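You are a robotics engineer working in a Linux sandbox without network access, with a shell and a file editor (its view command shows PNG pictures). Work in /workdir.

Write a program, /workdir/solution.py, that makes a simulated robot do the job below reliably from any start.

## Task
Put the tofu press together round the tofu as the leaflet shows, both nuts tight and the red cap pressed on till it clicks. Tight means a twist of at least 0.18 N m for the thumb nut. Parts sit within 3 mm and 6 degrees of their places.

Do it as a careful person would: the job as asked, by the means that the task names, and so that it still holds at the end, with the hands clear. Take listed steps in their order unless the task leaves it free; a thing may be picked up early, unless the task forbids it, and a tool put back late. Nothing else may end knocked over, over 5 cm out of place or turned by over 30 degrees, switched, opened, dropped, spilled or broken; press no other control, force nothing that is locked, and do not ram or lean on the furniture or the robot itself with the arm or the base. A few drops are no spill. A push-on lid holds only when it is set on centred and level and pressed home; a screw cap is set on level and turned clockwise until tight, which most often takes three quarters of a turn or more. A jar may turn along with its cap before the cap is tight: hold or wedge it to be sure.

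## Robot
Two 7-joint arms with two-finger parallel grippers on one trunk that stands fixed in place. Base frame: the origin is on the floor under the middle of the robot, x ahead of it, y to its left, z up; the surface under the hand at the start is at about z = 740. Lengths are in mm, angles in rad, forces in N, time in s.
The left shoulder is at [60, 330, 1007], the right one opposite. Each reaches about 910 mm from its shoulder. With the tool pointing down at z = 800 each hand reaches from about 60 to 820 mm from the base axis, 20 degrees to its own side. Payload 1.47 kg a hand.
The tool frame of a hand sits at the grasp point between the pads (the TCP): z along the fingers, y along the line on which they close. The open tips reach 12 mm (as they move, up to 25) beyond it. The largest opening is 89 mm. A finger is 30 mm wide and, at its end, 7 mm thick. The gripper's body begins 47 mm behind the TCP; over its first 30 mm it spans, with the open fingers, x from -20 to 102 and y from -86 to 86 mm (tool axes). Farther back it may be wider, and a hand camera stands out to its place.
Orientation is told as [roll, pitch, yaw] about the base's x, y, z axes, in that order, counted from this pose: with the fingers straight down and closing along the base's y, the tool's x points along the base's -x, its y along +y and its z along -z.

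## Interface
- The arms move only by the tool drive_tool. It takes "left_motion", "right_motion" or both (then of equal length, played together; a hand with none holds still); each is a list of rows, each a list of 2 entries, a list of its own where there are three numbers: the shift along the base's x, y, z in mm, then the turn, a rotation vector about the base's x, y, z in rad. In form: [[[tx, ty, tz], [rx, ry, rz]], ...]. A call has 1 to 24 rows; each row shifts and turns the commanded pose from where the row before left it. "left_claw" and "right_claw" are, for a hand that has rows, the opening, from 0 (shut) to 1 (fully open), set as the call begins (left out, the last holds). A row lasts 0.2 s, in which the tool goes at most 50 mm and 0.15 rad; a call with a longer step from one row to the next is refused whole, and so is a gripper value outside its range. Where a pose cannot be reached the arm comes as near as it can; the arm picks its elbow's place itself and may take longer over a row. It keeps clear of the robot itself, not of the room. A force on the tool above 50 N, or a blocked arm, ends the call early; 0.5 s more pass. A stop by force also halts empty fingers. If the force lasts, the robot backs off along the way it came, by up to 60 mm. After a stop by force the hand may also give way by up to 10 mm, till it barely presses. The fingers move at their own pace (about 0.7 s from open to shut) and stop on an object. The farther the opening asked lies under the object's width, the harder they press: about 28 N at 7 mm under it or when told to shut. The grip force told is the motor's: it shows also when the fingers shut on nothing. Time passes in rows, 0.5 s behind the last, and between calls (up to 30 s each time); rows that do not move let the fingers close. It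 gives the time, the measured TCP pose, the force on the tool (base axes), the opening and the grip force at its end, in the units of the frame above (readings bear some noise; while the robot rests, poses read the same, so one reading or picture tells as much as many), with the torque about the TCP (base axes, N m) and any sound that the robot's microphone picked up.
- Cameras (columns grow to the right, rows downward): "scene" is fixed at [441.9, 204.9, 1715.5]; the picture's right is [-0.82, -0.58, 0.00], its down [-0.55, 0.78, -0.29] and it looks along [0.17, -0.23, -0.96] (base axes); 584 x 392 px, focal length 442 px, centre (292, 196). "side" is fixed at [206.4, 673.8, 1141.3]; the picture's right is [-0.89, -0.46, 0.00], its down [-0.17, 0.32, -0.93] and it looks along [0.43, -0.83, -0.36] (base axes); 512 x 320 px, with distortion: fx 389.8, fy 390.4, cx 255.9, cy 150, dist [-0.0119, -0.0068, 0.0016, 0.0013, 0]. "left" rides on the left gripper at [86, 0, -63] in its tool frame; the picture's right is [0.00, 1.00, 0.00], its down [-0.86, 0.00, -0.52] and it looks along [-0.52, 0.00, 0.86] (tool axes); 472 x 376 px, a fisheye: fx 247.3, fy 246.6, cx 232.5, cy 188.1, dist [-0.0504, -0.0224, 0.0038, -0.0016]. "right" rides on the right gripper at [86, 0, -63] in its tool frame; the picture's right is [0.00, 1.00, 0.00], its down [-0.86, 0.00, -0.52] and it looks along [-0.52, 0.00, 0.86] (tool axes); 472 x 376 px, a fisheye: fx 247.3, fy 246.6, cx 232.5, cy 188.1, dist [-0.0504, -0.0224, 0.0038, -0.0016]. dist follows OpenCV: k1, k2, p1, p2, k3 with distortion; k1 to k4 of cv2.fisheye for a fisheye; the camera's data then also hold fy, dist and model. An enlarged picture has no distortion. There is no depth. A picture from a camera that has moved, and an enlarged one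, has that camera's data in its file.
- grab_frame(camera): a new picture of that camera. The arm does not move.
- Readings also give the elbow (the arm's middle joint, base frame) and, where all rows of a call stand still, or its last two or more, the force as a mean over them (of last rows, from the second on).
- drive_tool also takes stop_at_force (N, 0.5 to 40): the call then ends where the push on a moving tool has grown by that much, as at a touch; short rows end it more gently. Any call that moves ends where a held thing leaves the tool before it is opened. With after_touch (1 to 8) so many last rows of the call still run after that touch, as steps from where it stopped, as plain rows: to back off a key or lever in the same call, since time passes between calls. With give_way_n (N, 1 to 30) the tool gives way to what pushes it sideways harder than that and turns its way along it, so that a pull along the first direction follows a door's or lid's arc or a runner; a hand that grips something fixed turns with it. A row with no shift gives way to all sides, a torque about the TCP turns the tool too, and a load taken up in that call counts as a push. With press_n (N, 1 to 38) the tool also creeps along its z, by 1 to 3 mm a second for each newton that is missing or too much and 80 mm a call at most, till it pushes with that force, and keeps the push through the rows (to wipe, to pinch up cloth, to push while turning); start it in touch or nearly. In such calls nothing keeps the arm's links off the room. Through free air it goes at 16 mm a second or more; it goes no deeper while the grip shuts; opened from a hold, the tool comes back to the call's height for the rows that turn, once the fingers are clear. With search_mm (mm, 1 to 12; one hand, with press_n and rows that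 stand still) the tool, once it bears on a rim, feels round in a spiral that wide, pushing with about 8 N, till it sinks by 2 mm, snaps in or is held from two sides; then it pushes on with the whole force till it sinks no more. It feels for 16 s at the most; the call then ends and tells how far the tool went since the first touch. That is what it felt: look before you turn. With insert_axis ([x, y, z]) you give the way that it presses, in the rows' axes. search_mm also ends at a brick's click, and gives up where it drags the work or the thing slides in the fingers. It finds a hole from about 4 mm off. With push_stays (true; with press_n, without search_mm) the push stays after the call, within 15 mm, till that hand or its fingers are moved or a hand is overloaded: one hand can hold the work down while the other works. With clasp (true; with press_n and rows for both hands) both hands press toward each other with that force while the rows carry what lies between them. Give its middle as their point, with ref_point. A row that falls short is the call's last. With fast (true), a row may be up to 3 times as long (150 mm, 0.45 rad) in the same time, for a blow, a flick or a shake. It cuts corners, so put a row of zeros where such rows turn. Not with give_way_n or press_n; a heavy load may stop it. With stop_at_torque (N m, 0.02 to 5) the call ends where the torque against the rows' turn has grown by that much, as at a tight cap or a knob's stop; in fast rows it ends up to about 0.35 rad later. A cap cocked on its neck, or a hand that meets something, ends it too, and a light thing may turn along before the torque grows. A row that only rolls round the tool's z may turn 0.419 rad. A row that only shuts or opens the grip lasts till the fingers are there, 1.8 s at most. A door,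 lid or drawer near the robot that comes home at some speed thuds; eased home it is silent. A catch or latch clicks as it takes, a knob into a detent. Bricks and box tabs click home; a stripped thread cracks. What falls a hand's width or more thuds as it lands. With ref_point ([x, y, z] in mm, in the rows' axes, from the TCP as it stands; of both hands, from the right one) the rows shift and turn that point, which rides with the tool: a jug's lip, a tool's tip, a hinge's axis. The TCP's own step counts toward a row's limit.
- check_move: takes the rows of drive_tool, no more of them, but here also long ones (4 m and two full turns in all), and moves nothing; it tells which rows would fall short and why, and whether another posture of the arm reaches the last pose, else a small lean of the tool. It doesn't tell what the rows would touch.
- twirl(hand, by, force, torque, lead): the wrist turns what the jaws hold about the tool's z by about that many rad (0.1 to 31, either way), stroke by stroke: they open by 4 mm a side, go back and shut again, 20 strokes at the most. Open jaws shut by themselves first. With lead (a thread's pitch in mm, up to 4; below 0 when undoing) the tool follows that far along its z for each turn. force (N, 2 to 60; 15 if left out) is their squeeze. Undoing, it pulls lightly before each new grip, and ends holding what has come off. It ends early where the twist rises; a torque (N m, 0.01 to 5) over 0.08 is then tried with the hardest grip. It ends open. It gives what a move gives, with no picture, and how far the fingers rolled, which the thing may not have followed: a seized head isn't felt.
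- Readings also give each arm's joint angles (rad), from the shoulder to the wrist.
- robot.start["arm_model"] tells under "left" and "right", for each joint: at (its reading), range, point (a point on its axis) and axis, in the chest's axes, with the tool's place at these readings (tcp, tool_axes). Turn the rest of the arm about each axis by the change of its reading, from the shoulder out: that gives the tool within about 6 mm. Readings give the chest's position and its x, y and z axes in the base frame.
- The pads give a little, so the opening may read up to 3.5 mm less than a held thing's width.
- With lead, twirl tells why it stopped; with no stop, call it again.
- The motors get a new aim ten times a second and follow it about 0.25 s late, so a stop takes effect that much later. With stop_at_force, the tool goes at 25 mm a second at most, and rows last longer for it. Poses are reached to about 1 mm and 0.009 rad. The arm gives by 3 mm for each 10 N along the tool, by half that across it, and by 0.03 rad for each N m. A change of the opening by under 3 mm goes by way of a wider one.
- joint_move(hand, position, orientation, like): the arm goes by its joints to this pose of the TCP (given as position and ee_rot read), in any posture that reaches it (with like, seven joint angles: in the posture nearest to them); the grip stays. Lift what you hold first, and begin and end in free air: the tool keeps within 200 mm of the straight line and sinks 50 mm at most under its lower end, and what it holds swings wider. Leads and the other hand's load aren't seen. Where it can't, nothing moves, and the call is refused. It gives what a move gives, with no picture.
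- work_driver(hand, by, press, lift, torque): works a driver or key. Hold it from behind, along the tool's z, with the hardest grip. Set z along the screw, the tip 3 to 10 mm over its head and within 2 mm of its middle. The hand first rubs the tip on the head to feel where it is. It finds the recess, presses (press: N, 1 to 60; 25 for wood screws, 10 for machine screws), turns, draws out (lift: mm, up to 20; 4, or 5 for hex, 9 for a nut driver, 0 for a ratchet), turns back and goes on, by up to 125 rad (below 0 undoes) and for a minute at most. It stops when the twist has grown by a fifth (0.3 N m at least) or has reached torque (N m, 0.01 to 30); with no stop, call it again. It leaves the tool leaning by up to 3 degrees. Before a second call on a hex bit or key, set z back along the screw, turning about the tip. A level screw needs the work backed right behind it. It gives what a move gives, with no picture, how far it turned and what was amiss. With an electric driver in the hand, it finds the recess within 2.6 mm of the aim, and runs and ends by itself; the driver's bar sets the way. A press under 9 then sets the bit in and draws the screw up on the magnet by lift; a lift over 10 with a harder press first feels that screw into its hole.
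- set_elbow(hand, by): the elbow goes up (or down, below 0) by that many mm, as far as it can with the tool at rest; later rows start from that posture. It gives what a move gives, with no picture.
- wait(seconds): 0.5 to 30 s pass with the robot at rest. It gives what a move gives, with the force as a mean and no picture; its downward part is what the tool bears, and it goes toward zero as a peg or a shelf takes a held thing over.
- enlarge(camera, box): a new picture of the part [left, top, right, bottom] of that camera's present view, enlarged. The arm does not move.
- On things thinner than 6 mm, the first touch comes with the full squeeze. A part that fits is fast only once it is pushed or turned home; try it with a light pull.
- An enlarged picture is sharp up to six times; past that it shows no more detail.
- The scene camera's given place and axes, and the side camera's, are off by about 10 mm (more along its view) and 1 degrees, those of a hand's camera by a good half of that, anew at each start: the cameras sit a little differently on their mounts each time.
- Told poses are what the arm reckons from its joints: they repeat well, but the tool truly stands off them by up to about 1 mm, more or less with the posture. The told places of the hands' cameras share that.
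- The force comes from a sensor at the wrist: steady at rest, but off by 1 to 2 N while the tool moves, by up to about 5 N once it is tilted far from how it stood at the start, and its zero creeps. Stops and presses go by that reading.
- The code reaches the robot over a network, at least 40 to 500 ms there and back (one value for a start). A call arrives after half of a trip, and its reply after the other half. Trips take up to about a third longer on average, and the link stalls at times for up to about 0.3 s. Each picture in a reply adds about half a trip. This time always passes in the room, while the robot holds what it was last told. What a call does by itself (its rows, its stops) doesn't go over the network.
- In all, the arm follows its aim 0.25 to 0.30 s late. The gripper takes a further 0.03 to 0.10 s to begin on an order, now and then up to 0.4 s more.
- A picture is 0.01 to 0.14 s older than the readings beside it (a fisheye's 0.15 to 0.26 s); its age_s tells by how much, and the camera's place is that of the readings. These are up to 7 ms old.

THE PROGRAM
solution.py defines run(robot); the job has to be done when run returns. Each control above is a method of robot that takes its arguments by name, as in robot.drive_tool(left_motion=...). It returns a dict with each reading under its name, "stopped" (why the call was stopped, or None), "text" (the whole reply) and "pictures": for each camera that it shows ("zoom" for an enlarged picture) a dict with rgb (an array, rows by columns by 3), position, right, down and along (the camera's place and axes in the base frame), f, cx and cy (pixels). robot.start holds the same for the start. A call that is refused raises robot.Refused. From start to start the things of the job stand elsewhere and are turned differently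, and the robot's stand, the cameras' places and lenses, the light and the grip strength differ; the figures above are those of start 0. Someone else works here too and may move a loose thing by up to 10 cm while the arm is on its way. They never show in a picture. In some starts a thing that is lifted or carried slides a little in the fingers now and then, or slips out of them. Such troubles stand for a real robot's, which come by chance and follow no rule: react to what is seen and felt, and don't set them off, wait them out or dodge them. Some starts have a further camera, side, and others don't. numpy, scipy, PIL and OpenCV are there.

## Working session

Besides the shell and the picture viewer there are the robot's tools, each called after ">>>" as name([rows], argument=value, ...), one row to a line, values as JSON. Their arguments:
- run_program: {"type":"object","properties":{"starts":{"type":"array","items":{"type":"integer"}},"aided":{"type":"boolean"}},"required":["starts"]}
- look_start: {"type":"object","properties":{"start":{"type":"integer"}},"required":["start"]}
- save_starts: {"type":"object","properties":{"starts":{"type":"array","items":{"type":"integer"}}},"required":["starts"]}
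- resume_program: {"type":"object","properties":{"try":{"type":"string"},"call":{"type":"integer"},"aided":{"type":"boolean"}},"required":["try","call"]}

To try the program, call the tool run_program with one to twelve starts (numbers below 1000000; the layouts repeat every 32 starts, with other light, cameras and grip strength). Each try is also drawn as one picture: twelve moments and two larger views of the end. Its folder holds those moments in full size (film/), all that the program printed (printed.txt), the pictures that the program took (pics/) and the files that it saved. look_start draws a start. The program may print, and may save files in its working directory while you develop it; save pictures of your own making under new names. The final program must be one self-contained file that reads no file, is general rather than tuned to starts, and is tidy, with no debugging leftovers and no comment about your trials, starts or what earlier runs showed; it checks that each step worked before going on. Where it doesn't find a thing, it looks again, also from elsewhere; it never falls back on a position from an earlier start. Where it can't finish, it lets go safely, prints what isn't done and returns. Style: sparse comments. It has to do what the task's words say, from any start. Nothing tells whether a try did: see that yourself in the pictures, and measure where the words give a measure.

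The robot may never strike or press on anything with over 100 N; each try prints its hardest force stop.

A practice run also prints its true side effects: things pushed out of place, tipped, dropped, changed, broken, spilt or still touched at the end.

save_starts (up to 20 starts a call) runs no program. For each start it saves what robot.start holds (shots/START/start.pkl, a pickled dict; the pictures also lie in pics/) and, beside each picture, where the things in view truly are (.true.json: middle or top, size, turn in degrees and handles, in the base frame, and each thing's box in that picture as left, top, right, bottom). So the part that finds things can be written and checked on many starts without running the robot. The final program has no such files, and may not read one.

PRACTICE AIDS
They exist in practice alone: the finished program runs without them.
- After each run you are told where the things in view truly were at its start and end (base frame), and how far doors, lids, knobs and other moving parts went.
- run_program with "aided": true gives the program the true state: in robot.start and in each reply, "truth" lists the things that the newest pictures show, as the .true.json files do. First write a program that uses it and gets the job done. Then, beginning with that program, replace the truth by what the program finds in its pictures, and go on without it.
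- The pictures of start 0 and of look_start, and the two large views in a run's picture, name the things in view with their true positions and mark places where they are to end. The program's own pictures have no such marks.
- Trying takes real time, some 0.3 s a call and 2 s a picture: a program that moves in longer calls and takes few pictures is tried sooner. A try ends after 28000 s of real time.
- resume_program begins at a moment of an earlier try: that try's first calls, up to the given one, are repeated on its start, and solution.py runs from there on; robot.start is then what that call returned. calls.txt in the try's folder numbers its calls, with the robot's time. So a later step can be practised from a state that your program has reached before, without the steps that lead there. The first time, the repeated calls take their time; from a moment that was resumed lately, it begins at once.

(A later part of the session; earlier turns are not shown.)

>>> run_program(starts=[44,46,64,65,66,67,68,69,70,71,72,73], aided=true)

```text
start 44: the program ran to its end; ended at 604 s after 383 calls; force stops 0; side effects: none; picture: runs/023_start44/film.png
truly, at the start (base frame, mm): press base middle [615.0, -10.0, 807.0], turned -93.0 degrees; drain grid middle [397.0, 172.0, 748.0], turned -161.0 degrees; firm tofu block middle [597.0, 232.0, 758.0], turned -91.0 degrees; tofu mould middle [756.0, -310.0, 769.0], turned -93.0 degrees; press plate middle [668.0, -236.0, 757.0], turned -79.0 degrees; cross bar middle [764.0, -14.0, 748.0], turned -82.0 degrees; thumb nut middle [490.0, 38.0, 749.0], turned 174.0 degrees; thumb nut middle [525.0, -206.0, 749.0], turned 87.0 degrees; spout cap middle [780.0, -206.0, 750.0], turned -140.0 degrees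; tofu dish middle [695.0, 210.0, 745.0], turned -90.0 degrees
truly, at the end (base frame, mm): press base middle [614.0, -10.0, 807.0], turned -93.0 degrees; drain grid middle [622.0, -11.0, 772.0], turned -93.0 degrees; firm tofu block middle [622.0, -10.0, 798.0], turned -93.0 degrees; tofu mould middle [623.0, -11.0, 799.0], turned -93.0 degrees; press plate middle [622.0, -12.0, 833.0], turned -93.0 degrees; cross bar middle [622.0, -11.0, 859.0], turned -93.0 degrees; thumb nut middle [626.0, 78.0, 876.0], turned 168.0 degrees; thumb nut middle [618.0, -98.0, 876.0], turned 125.0 degrees; spout cap middle [564.0, -57.0, 780.0], turned 176.0 degrees
The press is put together.
calls 383 pictures 88 sim 604 real 970 cpu 58

start 46: the program ran to its end; ended at 855 s after 479 calls; force stops 0; side effects: none; picture: runs/023_start46/film.png
truly, at the start (base frame, mm): press base middle [705.0, -111.0, 807.0], turned 44.0 degrees; drain grid middle [535.0, 190.0, 748.0], turned 28.0 degrees; firm tofu block middle [678.0, 338.0, 762.0], turned -90.0 degrees; tofu mould middle [487.0, -257.0, 769.0], turned 100.0 degrees; press plate middle [421.0, -100.0, 757.0], turned -83.0 degrees; cross bar middle [793.0, 153.0, 748.0], turned -76.0 degrees; thumb nut middle [506.0, 312.0, 749.0], turned -52.0 degrees; thumb nut middle [711.0, -359.0, 749.0], turned -115.0 degrees; spout cap middle [799.0, -295.0, 750.0], turned -50.0 degrees
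truly, at the end (base frame, mm): press base middle [642.0, -138.0, 807.0], turned 54.0 degrees; drain grid middle [636.0, -133.0, 772.0], turned 54.0 degrees; firm tofu block middle [637.0, -133.0, 798.0], turned -126.0 degrees; tofu mould middle [636.0, -133.0, 799.0], turned 54.0 degrees; press plate middle [636.0, -133.0, 833.0], turned -125.0 degrees; cross bar middle [636.0, -133.0, 859.0], turned -126.0 degrees; thumb nut middle [687.0, -62.0, 876.0], turned -46.0 degrees; thumb nut middle [584.0, -205.0, 876.0], turned -90.0 degrees; spout cap middle [710.0, -126.0, 780.0], turned -33.0 degrees
The press is put together.
calls 479 pictures 113 sim 855 real 1232 cpu 75

start 64: the program ran to its end; ended at 623 s after 411 calls; force stops 0; side effects: none; picture: runs/023_start64/film.png
truly, at the start (base frame, mm): press base middle [645.0, -30.0, 807.0], turned -90.0 degrees; drain grid middle [537.0, 242.0, 748.0], turned 60.0 degrees; firm tofu block middle [707.0, 241.0, 762.0], turned -91.0 degrees; tofu mould middle [608.0, -365.0, 769.0], turned 25.0 degrees; press plate middle [678.0, -241.0, 757.0], turned 13.0 degrees; cross bar middle [792.0, 43.0, 748.0], turned 86.0 degrees; thumb nut middle [503.0, 26.0, 749.0], turned -142.0 degrees; thumb nut middle [799.0, -270.0, 749.0], turned -136.0 degrees; spout cap middle [557.0, -185.0, 750.0], turned -173.0 degrees; tofu dish middle [707.0, 241.0, 745.0], turned -88.0 degrees
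truly, at the end (base frame, mm): press base middle [645.0, -30.0, 807.0], turned -90.0 degrees; drain grid middle [653.0, -30.0, 772.0], turned 90.0 degrees; firm tofu block middle [653.0, -30.0, 798.0], turned -91.0 degrees; tofu mould middle [654.0, -30.0, 799.0], turned 90.0 degrees; press plate middle [654.0, -30.0, 833.0], turned 90.0 degrees; cross bar middle [652.0, -30.0, 859.0], turned 90.0 degrees; thumb nut middle [653.0, 58.0, 876.0], turned -10.0 degrees; thumb nut middle [652.0, -118.0, 876.0], turned -11.0 degrees; spout cap middle [596.0, -79.0, 780.0], turned -170.0 degrees
The press is put together.
calls 411 pictures 97 sim 623 real 1036 cpu 85

start 65: the program ran to its end; ended at 902 s after 512 calls; force stops 0; side effects: none; picture: runs/023_start65/film.png
truly, at the start (base frame, mm): press base middle [639.0, 95.0, 807.0], turned 94.0 degrees; drain grid middle [563.0, 379.0, 748.0], turned 118.0 degrees; firm tofu block middle [498.0, 210.0, 758.0], turned -93.0 degrees; tofu mould middle [659.0, -266.0, 769.0], turned -5.0 degrees; press plate middle [563.0, -133.0, 757.0], turned 23.0 degrees; cross bar middle [799.0, 290.0, 748.0], turned -98.0 degrees; thumb nut middle [516.0, 92.0, 749.0], turned 166.0 degrees; thumb nut middle [425.0, 7.0, 749.0], turned 28.0 degrees; spout cap middle [806.0, -1.0, 750.0], turned 56.0 degrees; tofu dish middle [695.0, 310.0, 745.0], turned -90.0 degrees
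truly, at the end (base frame, mm): press base middle [638.0, 96.0, 807.0], turned 93.0 degrees; drain grid middle [631.0, 95.0, 772.0], turned 93.0 degrees; firm tofu block middle [630.0, 95.0, 798.0], turned -87.0 degrees; tofu mould middle [631.0, 96.0, 799.0], turned 94.0 degrees; press plate middle [630.0, 96.0, 833.0], turned 93.0 degrees; cross bar middle [631.0, 95.0, 859.0], turned -87.0 degrees; thumb nut middle [625.0, 183.0, 876.0], turned -9.0 degrees; thumb nut middle [635.0, 7.0, 876.0], turned -12.0 degrees; spout cap middle [683.0, 148.0, 780.0], turned 98.0 degrees
Setback: the nut does not sit in its place.
Setback: the nut does not come up.
The press is put together.
calls 512 pictures 127 sim 902 real 1335 cpu 82

start 66: the program ran to its end; ended at 3038 s after 1684 calls; force stops 0; side effects: none; picture: runs/023_start66/film.png
truly, at the start (base frame, mm): press base middle [685.0, 96.0, 807.0], turned -90.0 degrees; drain grid middle [507.0, 45.0, 748.0], turned -90.0 degrees; firm tofu block middle [733.0, 458.0, 758.0], turned 158.0 degrees; tofu mould middle [706.0, -197.0, 769.0], turned -97.0 degrees; press plate middle [720.0, -319.0, 757.0], turned -180.0 degrees; cross bar middle [803.0, 109.0, 748.0], turned -99.0 degrees; thumb nut middle [416.0, 297.0, 749.0], turned 107.0 degrees; thumb nut middle [707.0, -80.0, 749.0], turned 140.0 degrees; spout cap middle [373.0, -111.0, 750.0], turned -90.0 degrees; tofu dish middle [695.0, 310.0, 745.0], turned -90.0 degrees
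truly, at the end (base frame, mm): press base middle [670.0, 102.0, 807.0], turned -98.0 degrees; drain grid middle [678.0, 102.0, 772.0], turned -98.0 degrees; firm tofu block middle [634.0, 139.0, 796.0], turned 84.0 degrees; tofu mould middle [614.0, 140.0, 799.0], turned -96.0 degrees; press plate middle [534.0, -89.0, 757.0], turned 160.0 degrees; cross bar middle [534.0, 127.0, 748.0], turned -98.0 degrees; thumb nut middle [416.0, 297.0, 749.0], turned 107.0 degrees; thumb nut middle [707.0, -80.0, 749.0], turned 140.0 degrees; spout cap middle [615.0, 60.0, 780.0], turned -53.0 degrees
Setback: the grid has slipped out of the left hand.
Setback: the left hand falls short of its aim.
Setback: the plate has left its place.
Setback: the mould has left its place.
Setback: the mould is not to be seen.
Setback: the mould is not to be seen.
Setback: the mould is not to be seen.
Setback: the mould is not to be seen.
Setback: the mould is not to be seen.
Setback: the mould is not to be seen.
Setback: the mould is not to be seen.
Setback: the mould is not to be seen.
Setback: the mould is not to be seen.
Setback: the mould is not to be seen.
Not in place: mould, plate, bar, nut, nut.
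calls 1684 pictures 681 sim 3038 real 3526 cpu 328

start 67: the program ran to its end; ended at 725 s after 445 calls; force stops 0; side effects: none; picture: runs/023_start67/film.png
truly, at the start (base frame, mm): press base middle [522.0, -9.0, 807.0], turned -135.0 degrees; drain grid middle [424.0, 209.0, 748.0], turned -157.0 degrees; firm tofu block middle [624.0, 371.0, 758.0], turned 154.0 degrees; tofu mould middle [415.0, -279.0, 769.0], turned -118.0 degrees; press plate middle [773.0, 56.0, 757.0], turned 174.0 degrees; cross bar middle [711.0, -147.0, 748.0], turned -77.0 degrees; thumb nut middle [489.0, 296.0, 749.0], turned -15.0 degrees; thumb nut middle [900.0, -193.0, 749.0], turned 81.0 degrees; spout cap middle [599.0, -222.0, 750.0], turned -145.0 degrees; tofu dish middle [695.0, 210.0, 745.0], turned -90.0 degrees
truly, at the end (base frame, mm): press base middle [521.0, -9.0, 807.0], turned -134.0 degrees; drain grid middle [527.0, -15.0, 772.0], turned -134.0 degrees; firm tofu block middle [527.0, -15.0, 798.0], turned 46.0 degrees; tofu mould middle [527.0, -15.0, 799.0], turned 46.0 degrees; press plate middle [527.0, -14.0, 833.0], turned -135.0 degrees; cross bar middle [527.0, -14.0, 859.0], turned -134.0 degrees; thumb nut middle [588.0, 49.0, 876.0], turned -53.0 degrees; thumb nut middle [466.0, -78.0, 876.0], turned -144.0 degrees; spout cap middle [452.0, -11.0, 780.0], turned -136.0 degrees
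Setback: the fingers met something beside the nut.
The press is put together.
calls 445 pictures 109 sim 725 real 1119 cpu 80

start 68: the program ran to its end; ended at 95 s after 48 calls; force stops 0; side effects: none; picture: runs/023_start68/film.png
truly, at the start (base frame, mm): press base middle [709.0, -22.0, 807.0], turned -11.0 degrees; drain grid middle [383.0, 212.0, 748.0], turned -138.0 degrees; firm tofu block middle [659.0, 255.0, 762.0], turned -89.0 degrees; tofu mould middle [386.0, -160.0, 769.0], turned -173.0 degrees; press plate middle [669.0, -324.0, 757.0], turned 114.0 degrees; cross bar middle [476.0, 15.0, 748.0], turned -146.0 degrees; thumb nut middle [761.0, 174.0, 749.0], turned 176.0 degrees; thumb nut middle [803.0, -206.0, 749.0], turned 101.0 degrees; spout cap middle [569.0, -306.0, 750.0], turned 116.0 degrees; tofu dish middle [659.0, 255.0, 745.0], turned -86.0 degrees
truly, at the end (base frame, mm): press base middle [709.0, -22.0, 807.0], turned -11.0 degrees; drain grid middle [383.0, 212.0, 748.0], turned -138.0 degrees; firm tofu block middle [659.0, 255.0, 762.0], turned -89.0 degrees; tofu mould middle [386.0, -160.0, 769.0], turned -173.0 degrees; press plate middle [669.0, -324.0, 757.0], turned 114.0 degrees; cross bar middle [476.0, 15.0, 748.0], turned -146.0 degrees; thumb nut middle [761.0, 174.0, 749.0], turned 176.0 degrees; thumb nut middle [803.0, -206.0, 749.0], turned 101.0 degrees; spout cap middle [569.0, -306.0, 750.0], turned 116.0 degrees
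Setback: the base cannot be drawn to a better place.
Setback: the base cannot be drawn to a better place.
Setback: the base cannot be drawn to a better place.
Setback: the base cannot be drawn to a better place.
Setback: the base cannot be drawn to a better place.
Setback: the base cannot be drawn to a better place.
Setback: the base cannot be drawn to a better place.
Setback: the base cannot be drawn to a better place.
Setback: the base cannot be drawn to a better place.
Setback: the base cannot be drawn to a better place.
Not in place: cap, grid, tofu, mould, plate, bar, nut, nut.
calls 48 pictures 27 sim 55 real 216 cpu 43

start 69: the program ran to its end; ended at 590 s after 384 calls; force stops 0; side effects: none; picture: runs/023_start69/film.png
truly, at the start (base frame, mm): press base middle [676.0, -27.0, 807.0], turned -76.0 degrees; drain grid middle [487.0, 212.0, 748.0], turned 161.0 degrees; firm tofu block middle [604.0, 372.0, 758.0], turned 78.0 degrees; tofu mould middle [612.0, -275.0, 769.0], turned 137.0 degrees; press plate middle [678.0, -427.0, 757.0], turned -73.0 degrees; cross bar middle [464.0, -54.0, 748.0], turned 35.0 degrees; thumb nut middle [421.0, 306.0, 749.0], turned -39.0 degrees; thumb nut middle [772.0, -272.0, 749.0], turned -17.0 degrees; spout cap middle [505.0, -239.0, 750.0], turned -131.0 degrees; tofu dish middle [695.0, 210.0, 745.0], turned -90.0 degrees
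truly, at the end (base frame, mm): press base middle [675.0, -27.0, 807.0], turned -76.0 degrees; drain grid middle [683.0, -25.0, 772.0], turned 104.0 degrees; firm tofu block middle [684.0, -26.0, 798.0], turned 104.0 degrees; tofu mould middle [683.0, -25.0, 799.0], turned -76.0 degrees; press plate middle [683.0, -24.0, 833.0], turned -76.0 degrees; cross bar middle [683.0, -25.0, 859.0], turned 104.0 degrees; thumb nut middle [662.0, 60.0, 876.0], turned 50.0 degrees; thumb nut middle [704.0, -111.0, 876.0], turned 4.0 degrees; spout cap middle [641.0, -87.0, 780.0], turned -77.0 degrees
The press is put together.
calls 384 pictures 93 sim 590 real 979 cpu 79

start 70: the program ran to its end; ended at 611 s after 391 calls; force stops 0; side effects: none; picture: runs/023_start70/film.png
truly, at the start (base frame, mm): press base middle [545.0, -160.0, 807.0], turned 142.0 degrees; drain grid middle [559.0, 148.0, 748.0], turned -100.0 degrees; firm tofu block middle [716.0, 397.0, 758.0], turned 86.0 degrees; tofu mould middle [829.0, -416.0, 769.0], turned -38.0 degrees; press plate middle [577.0, -355.0, 757.0], turned -16.0 degrees; cross bar middle [765.0, -105.0, 748.0], turned -90.0 degrees; thumb nut middle [539.0, 9.0, 749.0], turned -125.0 degrees; thumb nut middle [793.0, -258.0, 749.0], turned -40.0 degrees; spout cap middle [677.0, -409.0, 750.0], turned -91.0 degrees; tofu dish middle [745.0, 160.0, 745.0], turned -90.0 degrees
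truly, at the end (base frame, mm): press base middle [545.0, -162.0, 807.0], turned 142.0 degrees; drain grid middle [540.0, -168.0, 772.0], turned -38.0 degrees; firm tofu block middle [539.0, -169.0, 798.0], turned 143.0 degrees; tofu mould middle [540.0, -169.0, 799.0], turned -38.0 degrees; press plate middle [540.0, -169.0, 833.0], turned -38.0 degrees; cross bar middle [540.0, -169.0, 859.0], turned -38.0 degrees; thumb nut middle [470.0, -114.0, 876.0], turned -4.0 degrees; thumb nut middle [609.0, -222.0, 876.0], turned 88.0 degrees; spout cap middle [535.0, -93.0, 780.0], turned 4.0 degrees
The press is put together.
calls 391 pictures 94 sim 611 real 1048 cpu 84

start 71: the program ran to its end; ended at 773 s after 472 calls; force stops 0; side effects: none; picture: runs/023_start71/film.png
truly, at the start (base frame, mm): press base middle [499.0, 4.0, 807.0], turned -26.0 degrees; drain grid middle [686.0, 112.0, 748.0], turned 79.0 degrees; firm tofu block middle [727.0, 421.0, 758.0], turned 119.0 degrees; tofu mould middle [880.0, -298.0, 769.0], turned 1.0 degrees; press plate middle [681.0, -433.0, 757.0], turned -64.0 degrees; cross bar middle [822.0, 155.0, 748.0], turned -90.0 degrees; thumb nut middle [554.0, 265.0, 749.0], turned 145.0 degrees; thumb nut middle [766.0, -205.0, 749.0], turned 42.0 degrees; spout cap middle [669.0, -238.0, 750.0], turned 156.0 degrees
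truly, at the end (base frame, mm): press base middle [498.0, 3.0, 807.0], turned -27.0 degrees; drain grid middle [502.0, 10.0, 772.0], turned -26.0 degrees; firm tofu block middle [502.0, 9.0, 798.0], turned 153.0 degrees; tofu mould middle [503.0, 10.0, 799.0], turned -27.0 degrees; press plate middle [503.0, 9.0, 833.0], turned -27.0 degrees; cross bar middle [502.0, 10.0, 859.0], turned -27.0 degrees; thumb nut middle [423.0, 49.0, 876.0], turned 148.0 degrees; thumb nut middle [580.0, -30.0, 876.0], turned 149.0 degrees; spout cap middle [521.0, -63.0, 780.0], turned 116.0 degrees
Setback: the mould has slipped out of the right hand.
Setback: the right hand was stopped: stopped in row 1 (right hand): the held thing left the tool.
The press is put together.
calls 472 pictures 112 sim 773 real 1202 cpu 76

start 72: the program ran to its end; ended at 745 s after 448 calls; force stops 0; side effects: none; picture: runs/023_start72/film.png
truly, at the start (base frame, mm): press base middle [501.0, 19.0, 807.0], turned 176.0 degrees; drain grid middle [591.0, 260.0, 748.0], turned 175.0 degrees; firm tofu block middle [744.0, 142.0, 762.0], turned -116.0 degrees; tofu mould middle [539.0, -143.0, 769.0], turned 153.0 degrees; press plate middle [650.0, -374.0, 757.0], turned 141.0 degrees; cross bar middle [799.0, -68.0, 748.0], turned 94.0 degrees; thumb nut middle [575.0, 367.0, 749.0], turned 51.0 degrees; thumb nut middle [657.0, -229.0, 749.0], turned -135.0 degrees; spout cap middle [773.0, -241.0, 750.0], turned -86.0 degrees; tofu dish middle [744.0, 142.0, 745.0], turned -113.0 degrees
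truly, at the end (base frame, mm): press base middle [501.0, 19.0, 807.0], turned 176.0 degrees; drain grid middle [500.0, 12.0, 772.0], turned 176.0 degrees; firm tofu block middle [500.0, 12.0, 798.0], turned 176.0 degrees; tofu mould middle [500.0, 12.0, 799.0], turned 176.0 degrees; press plate middle [499.0, 13.0, 833.0], turned 176.0 degrees; cross bar middle [501.0, 12.0, 859.0], turned -4.0 degrees; thumb nut middle [412.0, 17.0, 876.0], turned -149.0 degrees; thumb nut middle [588.0, 6.0, 876.0], turned 34.0 degrees; spout cap middle [454.0, 71.0, 780.0], turned -55.0 degrees
Setback: the grid has shifted in the fingers.
Setback: the grid has slipped out of the left hand.
The press is put together.
calls 448 pictures 111 sim 744 real 1135 cpu 75

start 73: the program ran to its end; ended at 952 s after 806 calls; force stops 0; side effects: none; picture: runs/023_start73/film.png
truly, at the start (base frame, mm): press base middle [603.0, 49.0, 807.0], turned 24.0 degrees; drain grid middle [483.0, 342.0, 748.0], turned 121.0 degrees; firm tofu block middle [677.0, 467.0, 758.0], turned -46.0 degrees; tofu mould middle [427.0, -145.0, 769.0], turned 170.0 degrees; press plate middle [711.0, -171.0, 757.0], turned -170.0 degrees; cross bar middle [803.0, 51.0, 748.0], turned 90.0 degrees; thumb nut middle [601.0, 337.0, 749.0], turned -34.0 degrees; thumb nut middle [652.0, -386.0, 749.0], turned -14.0 degrees; spout cap middle [479.0, -235.0, 750.0], turned 111.0 degrees; tofu dish middle [695.0, 310.0, 745.0], turned -90.0 degrees
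truly, at the end (base frame, mm): press base middle [603.0, 49.0, 807.0], turned 24.0 degrees; drain grid middle [600.0, 56.0, 772.0], turned 24.0 degrees; firm tofu block middle [601.0, 56.0, 798.0], turned 24.0 degrees; tofu mould middle [600.0, 56.0, 799.0], turned -156.0 degrees; press plate middle [600.0, 57.0, 833.0], turned -156.0 degrees; cross bar middle [601.0, 56.0, 859.0], turned 24.0 degrees; thumb nut middle [601.0, 337.0, 749.0], turned -34.0 degrees; thumb nut middle [652.0, -386.0, 749.0], turned -14.0 degrees; spout cap middle [669.0, 25.0, 780.0], turned 89.0 degrees
Setback: the left hand was stopped: stopped in row 5 (left hand): the held thing left the tool.
Setback: the bar is no longer where it was.
Setback: no hand gets at the nut.
Setback: no hand gets at the nut.
Setback: no hand gets at the nut.
Setback: no hand gets at the nut.
Setback: no hand gets at the nut.
Setback: no hand gets at the nut.
Setback: no hand gets at the nut.
Setback: no hand gets at the nut.
Setback: no hand gets at the nut.
Setback: no hand gets at the nut.
Not in place: nut, nut.
calls 806 pictures 152 sim 952 real 1277 cpu 136
```

```bash
cd /workdir; sed 's/ el \[[^]]*\]//' runs/023_start68/trace.txt | cut -c1-170 | head -90
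```

```text
[0 0s] -- clear_hands real 0 cpu 0
[1 2s]   . l 7 [-62.6 108.6 -58.5]  [362.6, 290.9, 1007.0] F [0.1, -0.3, -0.5] M -0.01 w 88.8 0.1 j7 -2.222 
[2 4s]   . l 4 [-50.2  87.4   0.1]  [312.6, 379.1, 1007.4] F [0.1, 0.0, 0.3] M 0.01 w 88.8 0.1 j7 -1.941 
[3 5s]   . l set_elbow [0. 0. 0.] {'by': 200} [313.0, 378.7, 1007.2] F [0.2, -0.4, 0.1] M 0.0 w 88.8 0.0 j7 -2.051  left hand out of reach, approached as far as the arm c
[4 7s]   . l 4 [-13.1  21.3  -0.1]  [299.1, 399.4, 1007.4] F [0.1, 0.0, -0.1] M 0.01 w 88.8 0.0 j7 -1.99 
[5 8s]   . r set_elbow [0. 0. 0.] {'by': 200} [411.2, -212.9, 1091.5] F [-0.1, 0.2, -0.1] M 0.0 w 88.8 0.1 j7 -2.758  right hand out of reach, approached as far as the ar
[6 10s]   . r 7 [-55.6 -93.5 -84.4]  [355.3, -306.9, 1007.1] F [0.0, 0.2, -0.4] M -0.01 w 88.8 0.1 j7 -2.293 
[7 12s]   . r 4 [-44.3 -74.4   0. ]  [311.1, -381.6, 1006.6] F [0.0, -0.2, 0.2] M 0.0 w 88.8 0.0 j7 -2.021 
[8 14s]   . r 4 [-11.2 -18.4   0.5]  [300.3, -399.1, 1007.5] F [-0.1, -0.1, 0.0] M 0.01 w 88.8 0.1 j7 -1.953 
[8 14s] -- search base real 13 cpu 0
[9 14s] look scene v001
[9 14s]    fit leaflet 0.88 [899.4 -26.1 740. ] -1.3 [-50.6   1.2] d [8.3 2.7 0. ] 
[10 14s] look scene v002
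[10 14s]    fit base 0.60 [730.1 -32.9 740.5] 169.2 [-0.8  0.9] d [-0.3 -0.8  0.5] err [20.2 -9.8  1. ] -179.8 tilt 1/0
[10 14s]    fit base 0.62 [730.3 -32.9 740.1] 169.2 [-1.1  1. ] d [ 0.2  0.  -0.4] err [20.  -9.8  0.6] -179.8 tilt 2/0
[10 14s]    fit base 0.97 [730.  -33.  741.3] -10.8 [-0.9  0.6] d [-0.2 -0.   0.8] err [ 20.  -10.3   1.8] 0.2 tilt 1/0
[10 14s] -- calibrate right real 18 cpu 1
[11 17s]   . r 5 [ 71.2  70.2 -67.5]  [372.6, -328.9, 940.3] F [-0.1, -0.1, 0.2] M -0.01 w 88.8 0.0 j7 -1.939 
[12 20s]   . r 6 [141.2 140.4  -0.3]  [512.1, -189.7, 939.8] F [0.0, 0.1, 0.1] M 0.0 w 88.8 0.0 j7 -2.063 
[13 23s]   . r 10 [167.7 165.1   0.2]  [680.1, -23.7, 940.3] F [0.1, -0.1, 0.1] M -0.01 w 88.8 0.1 j7 -2.286 
[14 23s] look right v003
[14 23s]    fit base 0.87 [705.9 -19.  747.2] -10.8 [-0.2 -0.3] d [-2.5 -0.3  7.2] err [-3.3  2.7  7.7] 0.2 tilt 0/0
[14 23s]    fit base 0.87 [705.9 -19.  747.2] -10.8 [-0.2 -0.3] d [-0.  0.  0.] err [-3.3  2.6  7.7] 0.2 tilt 0/0
[14 23s]    fit base 0.59 [705.8 -19.1 747.1] 169.2 [0.  0.7] d [-0.1 -0.1 -0.1] err [-3.1  3.7  7.6] -179.8 tilt 1/0
[15 28s]   . r 13 [-4.8  3.7 -0.3]  [675.8, -20.6, 939.8] F [0.0, -0.1, 0.0] M -0.01 w 88.8 0.1 j7 -1.173 
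[16 28s] look right v004
[16 28s]    fit base 0.93 [710.9 -18.8 747.1] -10.7 [-0.3  0.1] d [1.2 3.5 7.1] err [1.6 3.3 7.6] 0.3 tilt 0/0
[16 28s]    fit base 0.93 [710.9 -18.8 747.1] -10.7 [-0.3  0.2] d [0. 0. 0.] err [1.6 3.3 7.6] 0.3 tilt 0/0
[16 28s]    fit base 0.58 [710.9 -18.9 747. ] 169.3 [-0.4  0.2] d [-0.1 -0.  -0. ] err [1.4 3.4 7.5] -179.7 tilt 0/0
[17 33s]   . r 13 [ 13.7 -28.8   0.2]  [689.6, -49.1, 939.7] F [0.0, -0.1, 0.0] M 0.0 w 88.8 0.0 j7 -0.112 
[18 33s] look right v005
[18 33s]    fit base 0.95 [712.7 -23.1 747.2] -10.7 [-0.2  0.4] d [6.5 0.2 7.2] err [ 3.5 -0.7  7.7] 0.3 tilt 0/0
[19 36s]   . r 13 [ 12.9 -32.1   0.3]  [702.4, -81.7, 940.1] F [-0.2, -0.2, 0.0] M 0.0 w 88.8 0.0 j7 0.949 
[20 36s] look right v006
[20 36s]    fit base 0.61 [710.9 -23.  741.8] 169.1 [0.1 1.2] d [-1.5  2.8  1.8] err [2.  0.4 2.3] -179.9 tilt 1/0
[20 36s]    fit base 0.60 [710.8 -23.1 742.2] 169.1 [0.1 1.4] d [-0.  -0.1  0.4] err [1.9 0.6 2.7] -179.9 tilt 1/0
[20 36s]    fit base 0.71 [710.9 -22.7 741. ] -10.8 [0.2 0.2] d [ 0.   0.2 -0.9] err [ 2.1 -0.5  1.5] 0.2 tilt 0/0
[20 36s]    fit base 0.72 [710.9 -22.2 739.5] -10.8 [-0.3 -1.8] d [-1.8  0.8 -0.5] err [ 1.5 -2.4 -0.1] 0.2 tilt 2/0
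[20 36s]    fit base 0.79 [709.3 -27.  747.1] -10.7 [ 0.3 -0.1] d [-1.6 -4.7  7.6] err [ 0.6 -5.1  7.6] 0.3 tilt 0/0
[20 36s]    fit base 0.58 [711.3 -22.4 739.6] 169.2 [-0.2 -1.4] d [ 0.3 -0.1  0.2] err [ 2.  -2.   0.1] -179.8 tilt 1/0
[21 40s]   . r set_elbow [0. 0. 0.] {'by': 200} [702.4, -81.5, 940.1] F [-0.1, -0.3, 0.0] M -0.01 w 88.8 0.0 j7 1.021  right hand out of reach, approached as far as the a
[22 44s]   . r 13 [ 0.5  3.5 -0.1]  [703.0, -77.7, 939.8] F [0.0, -0.1, 0.2] M 0.0 w 88.8 0.0 j7 2.14 
[23 44s] look right v007
[23 44s]    fit base 0.62 [704.8 -25.  747.1] 169.1 [0.4 0.1] d [-0.1 -8.   7.1] err [-3.8 -2.9  7.6] -179.9 tilt 0/0
[23 44s]    fit base 0.62 [704.8 -25.  747.1] 169.1 [0.6 0.1] d [ 0.  -0.   0.1] err [-3.5 -3.   7.6] -179.9 tilt 1/0
[23 44s]    fit base 0.94 [704.7 -25.3 747.3] -10.7 [ 0.4 -0.4] d [-0.1 -0.3  0.2] err [-3.8 -3.7  7.8] 0.3 tilt 1/0
[24 46s]   . r set_elbow [0. 0. 0.] {'by': 200} [703.0, -77.8, 939.8] F [-0.1, 0.0, 0.1] M 0.0 w 88.8 0.0 j7 2.14  right hand out of reach, approached as far as the arm c
[25 50s]   . r 11 [-268.7 -214.8    0. ]  [434.4, -292.8, 940.4] F [0.0, -0.1, 0.1] M 0.0 w 88.8 0.1 j7 2.402 
[26 52s]   . r 5 [-107.6  -85.7   66.7]  [325.8, -377.9, 1006.9] F [-0.2, -0.1, -0.1] M -0.01 w 88.8 0.1 j7 2.461 
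[27 53s]   . r set_elbow [0. 0. 0.] {'by': 200} [326.8, -377.8, 1007.0] F [-0.2, 0.1, 0.2] M -0.01 w 88.8 0.0 j7 2.22  right hand out of reach, approached as far as the a
[28 55s]   . r 4 [-26.9 -22.2   0.1]  [299.6, -401.2, 1007.0] F [0.0, 0.0, -0.2] M 0.0 w 88.8 0.0 j7 2.18 
[29 55s] look scene v008
[30 55s] look scene v009
[30 55s]    fit base 0.96 [729.9 -32.9 741.3] -10.8 [-0.7  0.5] d [-0.6 -0.8  1.3] err [ 20.  -10.3   1.8] 0.2 tilt 1/0
[31 55s] look scene v010
[31 55s]    fit leaflet 0.31 [801.3  32.7 740. ] -101.0 [ 9.7 49.7] d [ 7.9  0.4 -0. ] 
[31 55s]    fit dish 0.62 [655.7 253.7 740. ] 93.0 [ 0. -0.] d [-0.1  2.  -0. ] 
[32 55s] look scene v011
[32 55s]    fit cap 0.92 [ 569.4 -308.7  741.4] -0.6 [ 0.1 -0.1] d [0.  1.  1.4] err [ 0.4 -2.7  1.4] 1.5 tilt 0/0
[33 55s] look scene v012
[33 55s]    fit grid 0.99 [380.5 209.7 743. ] 41.9 [0.1 0.4] d [ 0.8 -2.2  3. ] err [-2.5 -2.2  3. ] -0.1 tilt 0/0
[34 55s] look scene v013
[34 55s]    fit tofu 1.00 [655.6 252.5 747.6] 91.0 [0.2 0.1] d [-2.9 -3.1  3.6] err [-3.3 -2.4  3.6] 0.0 tilt 0/0
[35 55s] look scene v014
[35 55s]    fit mould 1.00 [ 384.9 -162.1  747.5] 6.9 [0.2 0.5] d [-2.4  1.8  7.5] err [-1.  -1.9  7.5] -0.1 tilt 1/0
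[36 55s] look scene v015
[36 55s]    fit plate 0.96 [ 673.6 -331.2  726.7] 114.0 [ 0.4 -0. ] d [  4.   -3.7 -13.3] err [  4.8  -7.2 -13.3] 0.0 tilt 0/0
[37 55s] look scene v016
[37 55s]    fit bar 1.00 [474.4  12.3 743.4] 33.7 [-0.5  0.8] d [0.7 0.2 3.4] err [-1.7 -2.6  3.4] -0.3 tilt 1/0
[38 55s] look scene v017
[38 55s]    fit nut 1.00 [ 801.4 -207.5  745.4] 33.4 [0.1 0.2] d [-3.9  1.6  5.4] err [-1.6 -1.5  5.4] -0.1 tilt 0/0
[39 55s] look scene v018
[39 55s]    fit nut 0.99 [758.5 172.6 743.5] 18.8 [0.1 0.1] d [-2.5 -0.4  3.5] err [-2.5 -1.4  3.5] 0.3 tilt 0/0
[39 55s] == mount cap real 100 cpu 9
[39 55s] -- draw_base real 111 cpu 11
[39 55s] !! SETBACK the base cannot be drawn to a better place
[39 55s] -- clear_hands real 112 cpu 12
[40 55s] look scene v019
[40 55s] == mount cap real 119 cpu 13
[40 55s] -- check_stack real 127 cpu 15
[40 55s] -- draw_base real 127 cpu 15
[40 55s] !! SETBACK the base cannot be drawn to a better place
[40 55s] -- clear_hands real 129 cpu 16
[41 55s] look scene v020
[41 55s] == mount cap real 133 cpu 16
[41 55s] -- check_stack real 138 cpu 19
[41 55s] -- draw_base real 138 cpu 19
[41 55s] !! SETBACK the base cannot be drawn to a better place
[41 55s] -- clear_hands real 139 cpu 19
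[42 55s] look scene v021
```

```bash
cd /workdir && grep -n "== mount\|SETBACK" runs/023_start73/trace.txt; awk '/== mount nut/{f=1} /SETBACK no hand/{if(f)exit} f' runs/023_start73/trace.txt | cut -c1-330 | head -40; grep "  \. [lr] " runs/023_start73/trace.txt | tail -12 | cut -c1-200
```

```text
71:[38 46s] == mount cap real 82 cpu 9
158:[93 169s] == mount grid real 309 cpu 55
202:[122 211s] == mount tofu real 366 cpu 61
219:[134 230s] !! SETBACK the left hand was stopped: stopped in row 5 (left hand): the held thing left the tool
234:[145 247s] == mount tofu real 415 cpu 66
289:[181 304s] == mount mould real 491 cpu 72
329:[207 342s] == mount plate real 546 cpu 77
372:[236 386s] == mount bar real 603 cpu 83
399:[253 411s] !! SETBACK the bar is no longer where it was
434:[282 460s] == mount bar real 702 cpu 91
549:[372 585s] == mount nut real 859 cpu 98
578:[399 595s] !! SETBACK no hand gets at the nut
583:[402 601s] == mount nut real 878 cpu 103
630:[444 635s] !! SETBACK no hand gets at the nut
635:[447 640s] == mount nut real 921 cpu 106
683:[490 675s] !! SETBACK no hand gets at the nut
688:[493 680s] == mount nut real 965 cpu 110
733:[533 710s] !! SETBACK no hand gets at the nut
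738:[536 716s] == mount nut real 1007 cpu 114
788:[581 753s] !! SETBACK no hand gets at the nut
793:[584 758s] == mount nut real 1052 cpu 118
838:[624 790s] !! SETBACK no hand gets at the nut
843:[627 796s] == mount nut real 1094 cpu 121
892:[671 832s] !! SETBACK no hand gets at the nut
897:[674 837s] == mount nut real 1142 cpu 125
943:[715 870s] !! SETBACK no hand gets at the nut
948:[718 876s] == mount nut real 1186 cpu 129
996:[761 911s] !! SETBACK no hand gets at the nut
1001:[764 916s] == mount nut real 1235 cpu 133
1046:[804 947s] !! SETBACK no hand gets at the nut
[372 585s] == mount nut real 859 cpu 98
[372 585s] -- take nut real 860 cpu 100
[373 592s]   . l 9 [-171.5  197.1    0. ]  [428.6, 252.6, 943.6] F [-0.4, -0.1, 0.0] M -0.01 w 37.9 0.0 j7 -2.068 el [ 0.04 -0.29  0.16  2.4   0.05  1.02] 
[374 593s]   . l 4 [-85.7  98.1  -0.3]  [343.1, 350.0, 942.8] F [-0.1, -0.2, -0.2] M 0.0 w 37.9 0.1 j7 -2.054 el [-0.08 -0.64  0.01  2.67  0.01  1.11] 
[375 595s]   . l 6 [-43.1  50.   64. ]  [300.1, 399.5, 1006.5] F [-0.2, -0.2, -0.3] M -0.01 w 37.9 0.1 j7 -2.087 el [-0.19 -0.82 -0.07  2.59 -0.05  1.37] 
[376 595s] check right hand would fall short: row 1, 2, 3, 4, 5, 6 (row 1: joint 6, 7 at its end (1 is at the shoulder); short by 28.0 mm and 0.07 rad; another posture of the arm reaches the last pose)
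[377 595s] check right hand would fall short: row 2, 3, 4, 5, 6 (row 2: joint 6, 7 at its end (1 is at the shoulder); short by 310.0 mm and 0.035 rad; another posture of the arm reaches the last pose)
[378 595s] check right hand would fall short: row 1, 2, 3, 4, 5, 6 (row 1: joint 6, 7 at its end (1 is at the shoulder); short by 59.0 mm and 0.244 rad; another posture of the arm reaches the last pose)
[379 595s] check right hand would fall short: row 1, 2, 3, 4, 5, 6 (row 1: joint 6, 7 at its end (1 is at the shoulder); short by 28.0 mm and 0.07 rad; another posture of the arm reaches the last pose)
[380 595s] check right hand would fall short: row 1, 2, 3, 4, 5, 6 (row 1: joint 6, 7 at its end (1 is at the shoulder); short by 28.0 mm and 0.07 rad; another posture of the arm reaches the last pose)
[381 595s] check right hand would fall short: row 2, 3, 4, 5, 6 (row 2: joint 6, 7 at its end (1 is at the shoulder); short by 308.0 mm and 0.035 rad; another posture of the arm reaches the last pose)
[382 595s] check right hand would fall short: row 2, 3, 4, 5, 6 (row 2: joint 6, 7 at its end (1 is at the shoulder); short by 300.0 mm and 0.035 rad; another posture of the arm reaches the last pose)
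[383 595s] check right hand would fall short: row 2, 3, 4, 5, 6 (row 2: joint 6, 7 at its end (1 is at the shoulder); short by 31.0 mm and 0.07 rad; another posture of the arm reaches the last pose)
[384 595s] check right hand would fall short: row 1, 2, 3, 4, 5, 6 (row 1: joint 6, 7 at its end (1 is at the shoulder); short by 58.0 mm and 0.244 rad; another posture of the arm reaches the last pose)
[385 595s] check right hand would fall short: row 1, 2, 3, 4, 5, 6 (row 1: joint 6, 7 at its end (1 is at the shoulder); short by 28.0 mm and 0.07 rad; another posture of the arm reaches the last pose)
[386 595s] check right hand would fall short: row 1, 2, 3, 4, 5, 6 (row 1: joint 6, 7 at its end (1 is at the shoulder); short by 59.0 mm and 0.244 rad; another posture of the arm reaches the last pose)
[387 595s] check right hand would fall short: row 1, 2, 3, 4, 5, 6 (row 1: joint 6, 7 at its end (1 is at the shoulder); short by 28.0 mm and 0.07 rad; another posture of the arm reaches the last pose)
[388 595s] check right hand would fall short: row 2, 3 (row 2: joint 6, 7 at its end (1 is at the shoulder); short by 310.0 mm and 0.035 rad; another posture of the arm reaches the last pose)
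[389 595s] check right hand would fall short: row 1, 2, 3 (row 1: joint 6, 7 at its end (1 is at the shoulder); short by 28.0 mm and 0.07 rad; another posture of the arm reaches the last pose)
[390 595s] check right hand would fall short: row 2, 3 (row 2: joint 6, 7 at its end (1 is at the shoulder); short by 31.0 mm and 0.07 rad; another posture of the arm reaches the last pose)
[391 595s] check right hand would fall short: row 2, 3 (row 2: joint 6, 7 at its end (1 is at the shoulder); short by 308.0 mm and 0.035 rad; another posture of the arm reaches the last pose)
[392 595s] check right hand would fall short: row 2, 3 (row 2: joint 6, 7 at its end (1 is at the shoulder); short by 300.0 mm and 0.035 rad; another posture of the arm reaches the last pose)
[393 595s] check right hand would fall short: row 1, 2, 3 (row 1: joint 6, 7 at its end (1 is at the shoulder); short by 59.0 mm and 0.244 rad; another posture of the arm reaches the last pose)
[394 595s] check right hand would fall short: row 1, 2, 3 (row 1: joint 6, 7 at its end (1 is at the shoulder); short by 28.0 mm and 0.07 rad; another posture of the arm reaches the last pose)
[395 595s] check right hand would fall short: row 2, 3 (row 2: joint 6, 7 at its end (1 is at the shoulder); short by 310.0 mm and 0.105 rad; another posture of the arm reaches the last pose)
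[396 595s] check right hand would fall short: row 2, 3 (row 2: joint 6, 7 at its end (1 is at the shoulder); short by 298.0 mm and 0.052 rad; another posture of the arm reaches the last pose)
[397 595s] check right hand would fall short: row 1, 2, 3 (row 1: joint 6, 7 at its end (1 is at the shoulder); short by 28.0 mm and 0.07 rad; another posture of the arm reaches the last pose)
[398 595s] check right hand would fall short: row 2, 3 (row 2: joint 6 at its end (1 is at the shoulder); short by 29.0 mm and 0.122 rad; another posture of the arm reaches the last pose)
[399 595s] check right hand would fall short: row 2, 3 (row 2: joint 6, 7 at its end (1 is at the shoulder); short by 25.0 mm and 0.052 rad; another posture of the arm reaches the last pose)
[767 922s]   . l 4 [ 38.  -52.1 -67. ]  [338.5, 348.0, 939.8] F [-0.1, -0.1, -0.2] M -0.01 w 88.8 0.0 j7 -2.107 el [-0.23 -0.67  0.15  2.69  0.1   1.11] 
[768 924s]   . l 5 [  95.5 -130.5    0.2]  [434.3, 216.8, 940.3] F [-0.1, -0.3, 0.0] M -0.01 w 88.8 0.1 j7 -2.087 el [-0.06 -0.24  0.34  2.36  0.09  1.01] 
[769 926s]   . l 10 [ 132.8 -181.6   -0.3]  [566.8, 36.3, 940.1] F [0.0, -0.1, 0.0] M -0.01 w 88.8 0.1 j7 -2.164 el [ 0.15  0.45  0.46  1.58 -0.21  1.16] 
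[771 930s]   . l 16 [ 49.5 -26.8  -0.1]  [616.5, 9.8, 940.1] F [0.0, -0.4, 0.0] M -0.01 w 88.8 0.0 j7 -0.698 el [ 0.39  0.64  0.19  1.24 -0.12  1.28] 
[773 934s]   . l 16 [27.3 47.9 -0.1]  [643.3, 58.0, 940.0] F [-0.2, -0.2, 0.0] M -0.01 w 88.8 0.0 j7 0.658 el [ 0.48  0.64 -0.07  1.22  0.05  1.28] 
[775 938s]   . l 16 [-46.6  29.    0. ]  [597.1, 86.2, 939.6] F [-0.1, -0.3, -0.2] M -0.02 w 88.8 0.1 j7 2.119 el [ 0.69  0.45 -0.33  1.55  0.15  1.17] 
[777 942s]   . l 9 [-182.8  193.1    0. ]  [413.4, 279.5, 939.4] F [-0.1, 0.0, -0.3] M -0.01 w 88.8 0.0 j7 2.41 el [ 0.58 -0.39 -0.41  2.48 -0.17  1.03] 
[778 944s]   . l 5 [-90.5  96.4  67.4]  [322.7, 376.5, 1006.7] F [-0.2, -0.4, -0.1] M -0.02 w 88.8 0.1 j7 2.44 el [ 0.37 -0.81 -0.4   2.54 -0.29  1.4 ] 
[779 945s]   . l set_elbow [0. 0. 0.] {'by': 200} [323.2, 375.8, 1007.7] F [-0.1, -0.4, 0.0] M -0.02 w 88.8 0.0 j7 2.196 el [-0.05 -0.74 -0.09  2.54 -0.07  1.35]  left hand out of reach, approached as
[780 947s]   . l 4 [-23.2  24.2  -0.9]  [300.0, 399.4, 1006.2] F [-0.3, -0.2, -0.1] M -0.02 w 88.8 0.1 j7 2.168 el [-0.1  -0.82 -0.14  2.59 -0.1   1.37] 
[805 951s]   . r set_elbow [0. 0. 0.] {'by': 200} [303.1, -375.1, 995.9] F [0.7, -0.6, -0.2] M 0.01 w 39.1 0.0 j7 -3.07 el [ 1.65 -1.15 -0.89  2.4   2.3  -1.64]  right hand out of reach, approached as
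[806 952s]   . r 11 [ -3.1 -24.9  10.9]  [303.7, -374.2, 994.7] F [0.7, -0.6, -0.1] M 0.01 w 39.1 0.0 j7 -3.058 el [ 1.67 -1.16 -0.89  2.4   2.29 -1.65]  right hand out of reach, approached as far as 
```

```bash
cd /workdir && grep -n "== mount\|SETBACK" runs/023_start66/trace.txt | head -20
```

```text
65:[35 44s] == mount cap real 79 cpu 8
138:[84 149s] == mount grid real 279 cpu 47
160:[98 173s] !! SETBACK the grid has slipped out of the left hand
193:[124 216s] == mount grid real 367 cpu 58
237:[150 256s] == mount tofu real 420 cpu 65
277:[175 291s] == mount mould real 473 cpu 68
354:[222 371s] == mount plate real 572 cpu 77
398:[251 410s] == mount bar real 639 cpu 81
444:[282 457s] !! SETBACK the left hand falls short of its aim
452:[287 465s] == mount bar real 714 cpu 86
467:[298 485s] !! SETBACK the plate has left its place
577:[393 650s] == mount plate real 907 cpu 97
730:[507 847s] !! SETBACK the mould has left its place
887:[643 1103s] !! SETBACK the mould is not to be seen
1019:[757 1314s] !! SETBACK the mould is not to be seen
1151:[871 1526s] !! SETBACK the mould is not to be seen
1289:[991 1745s] !! SETBACK the mould is not to be seen
1422:[1106 1960s] !! SETBACK the mould is not to be seen
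1555:[1221 2174s] !! SETBACK the mould is not to be seen
1689:[1337 2391s] !! SETBACK the mould is not to be seen
```

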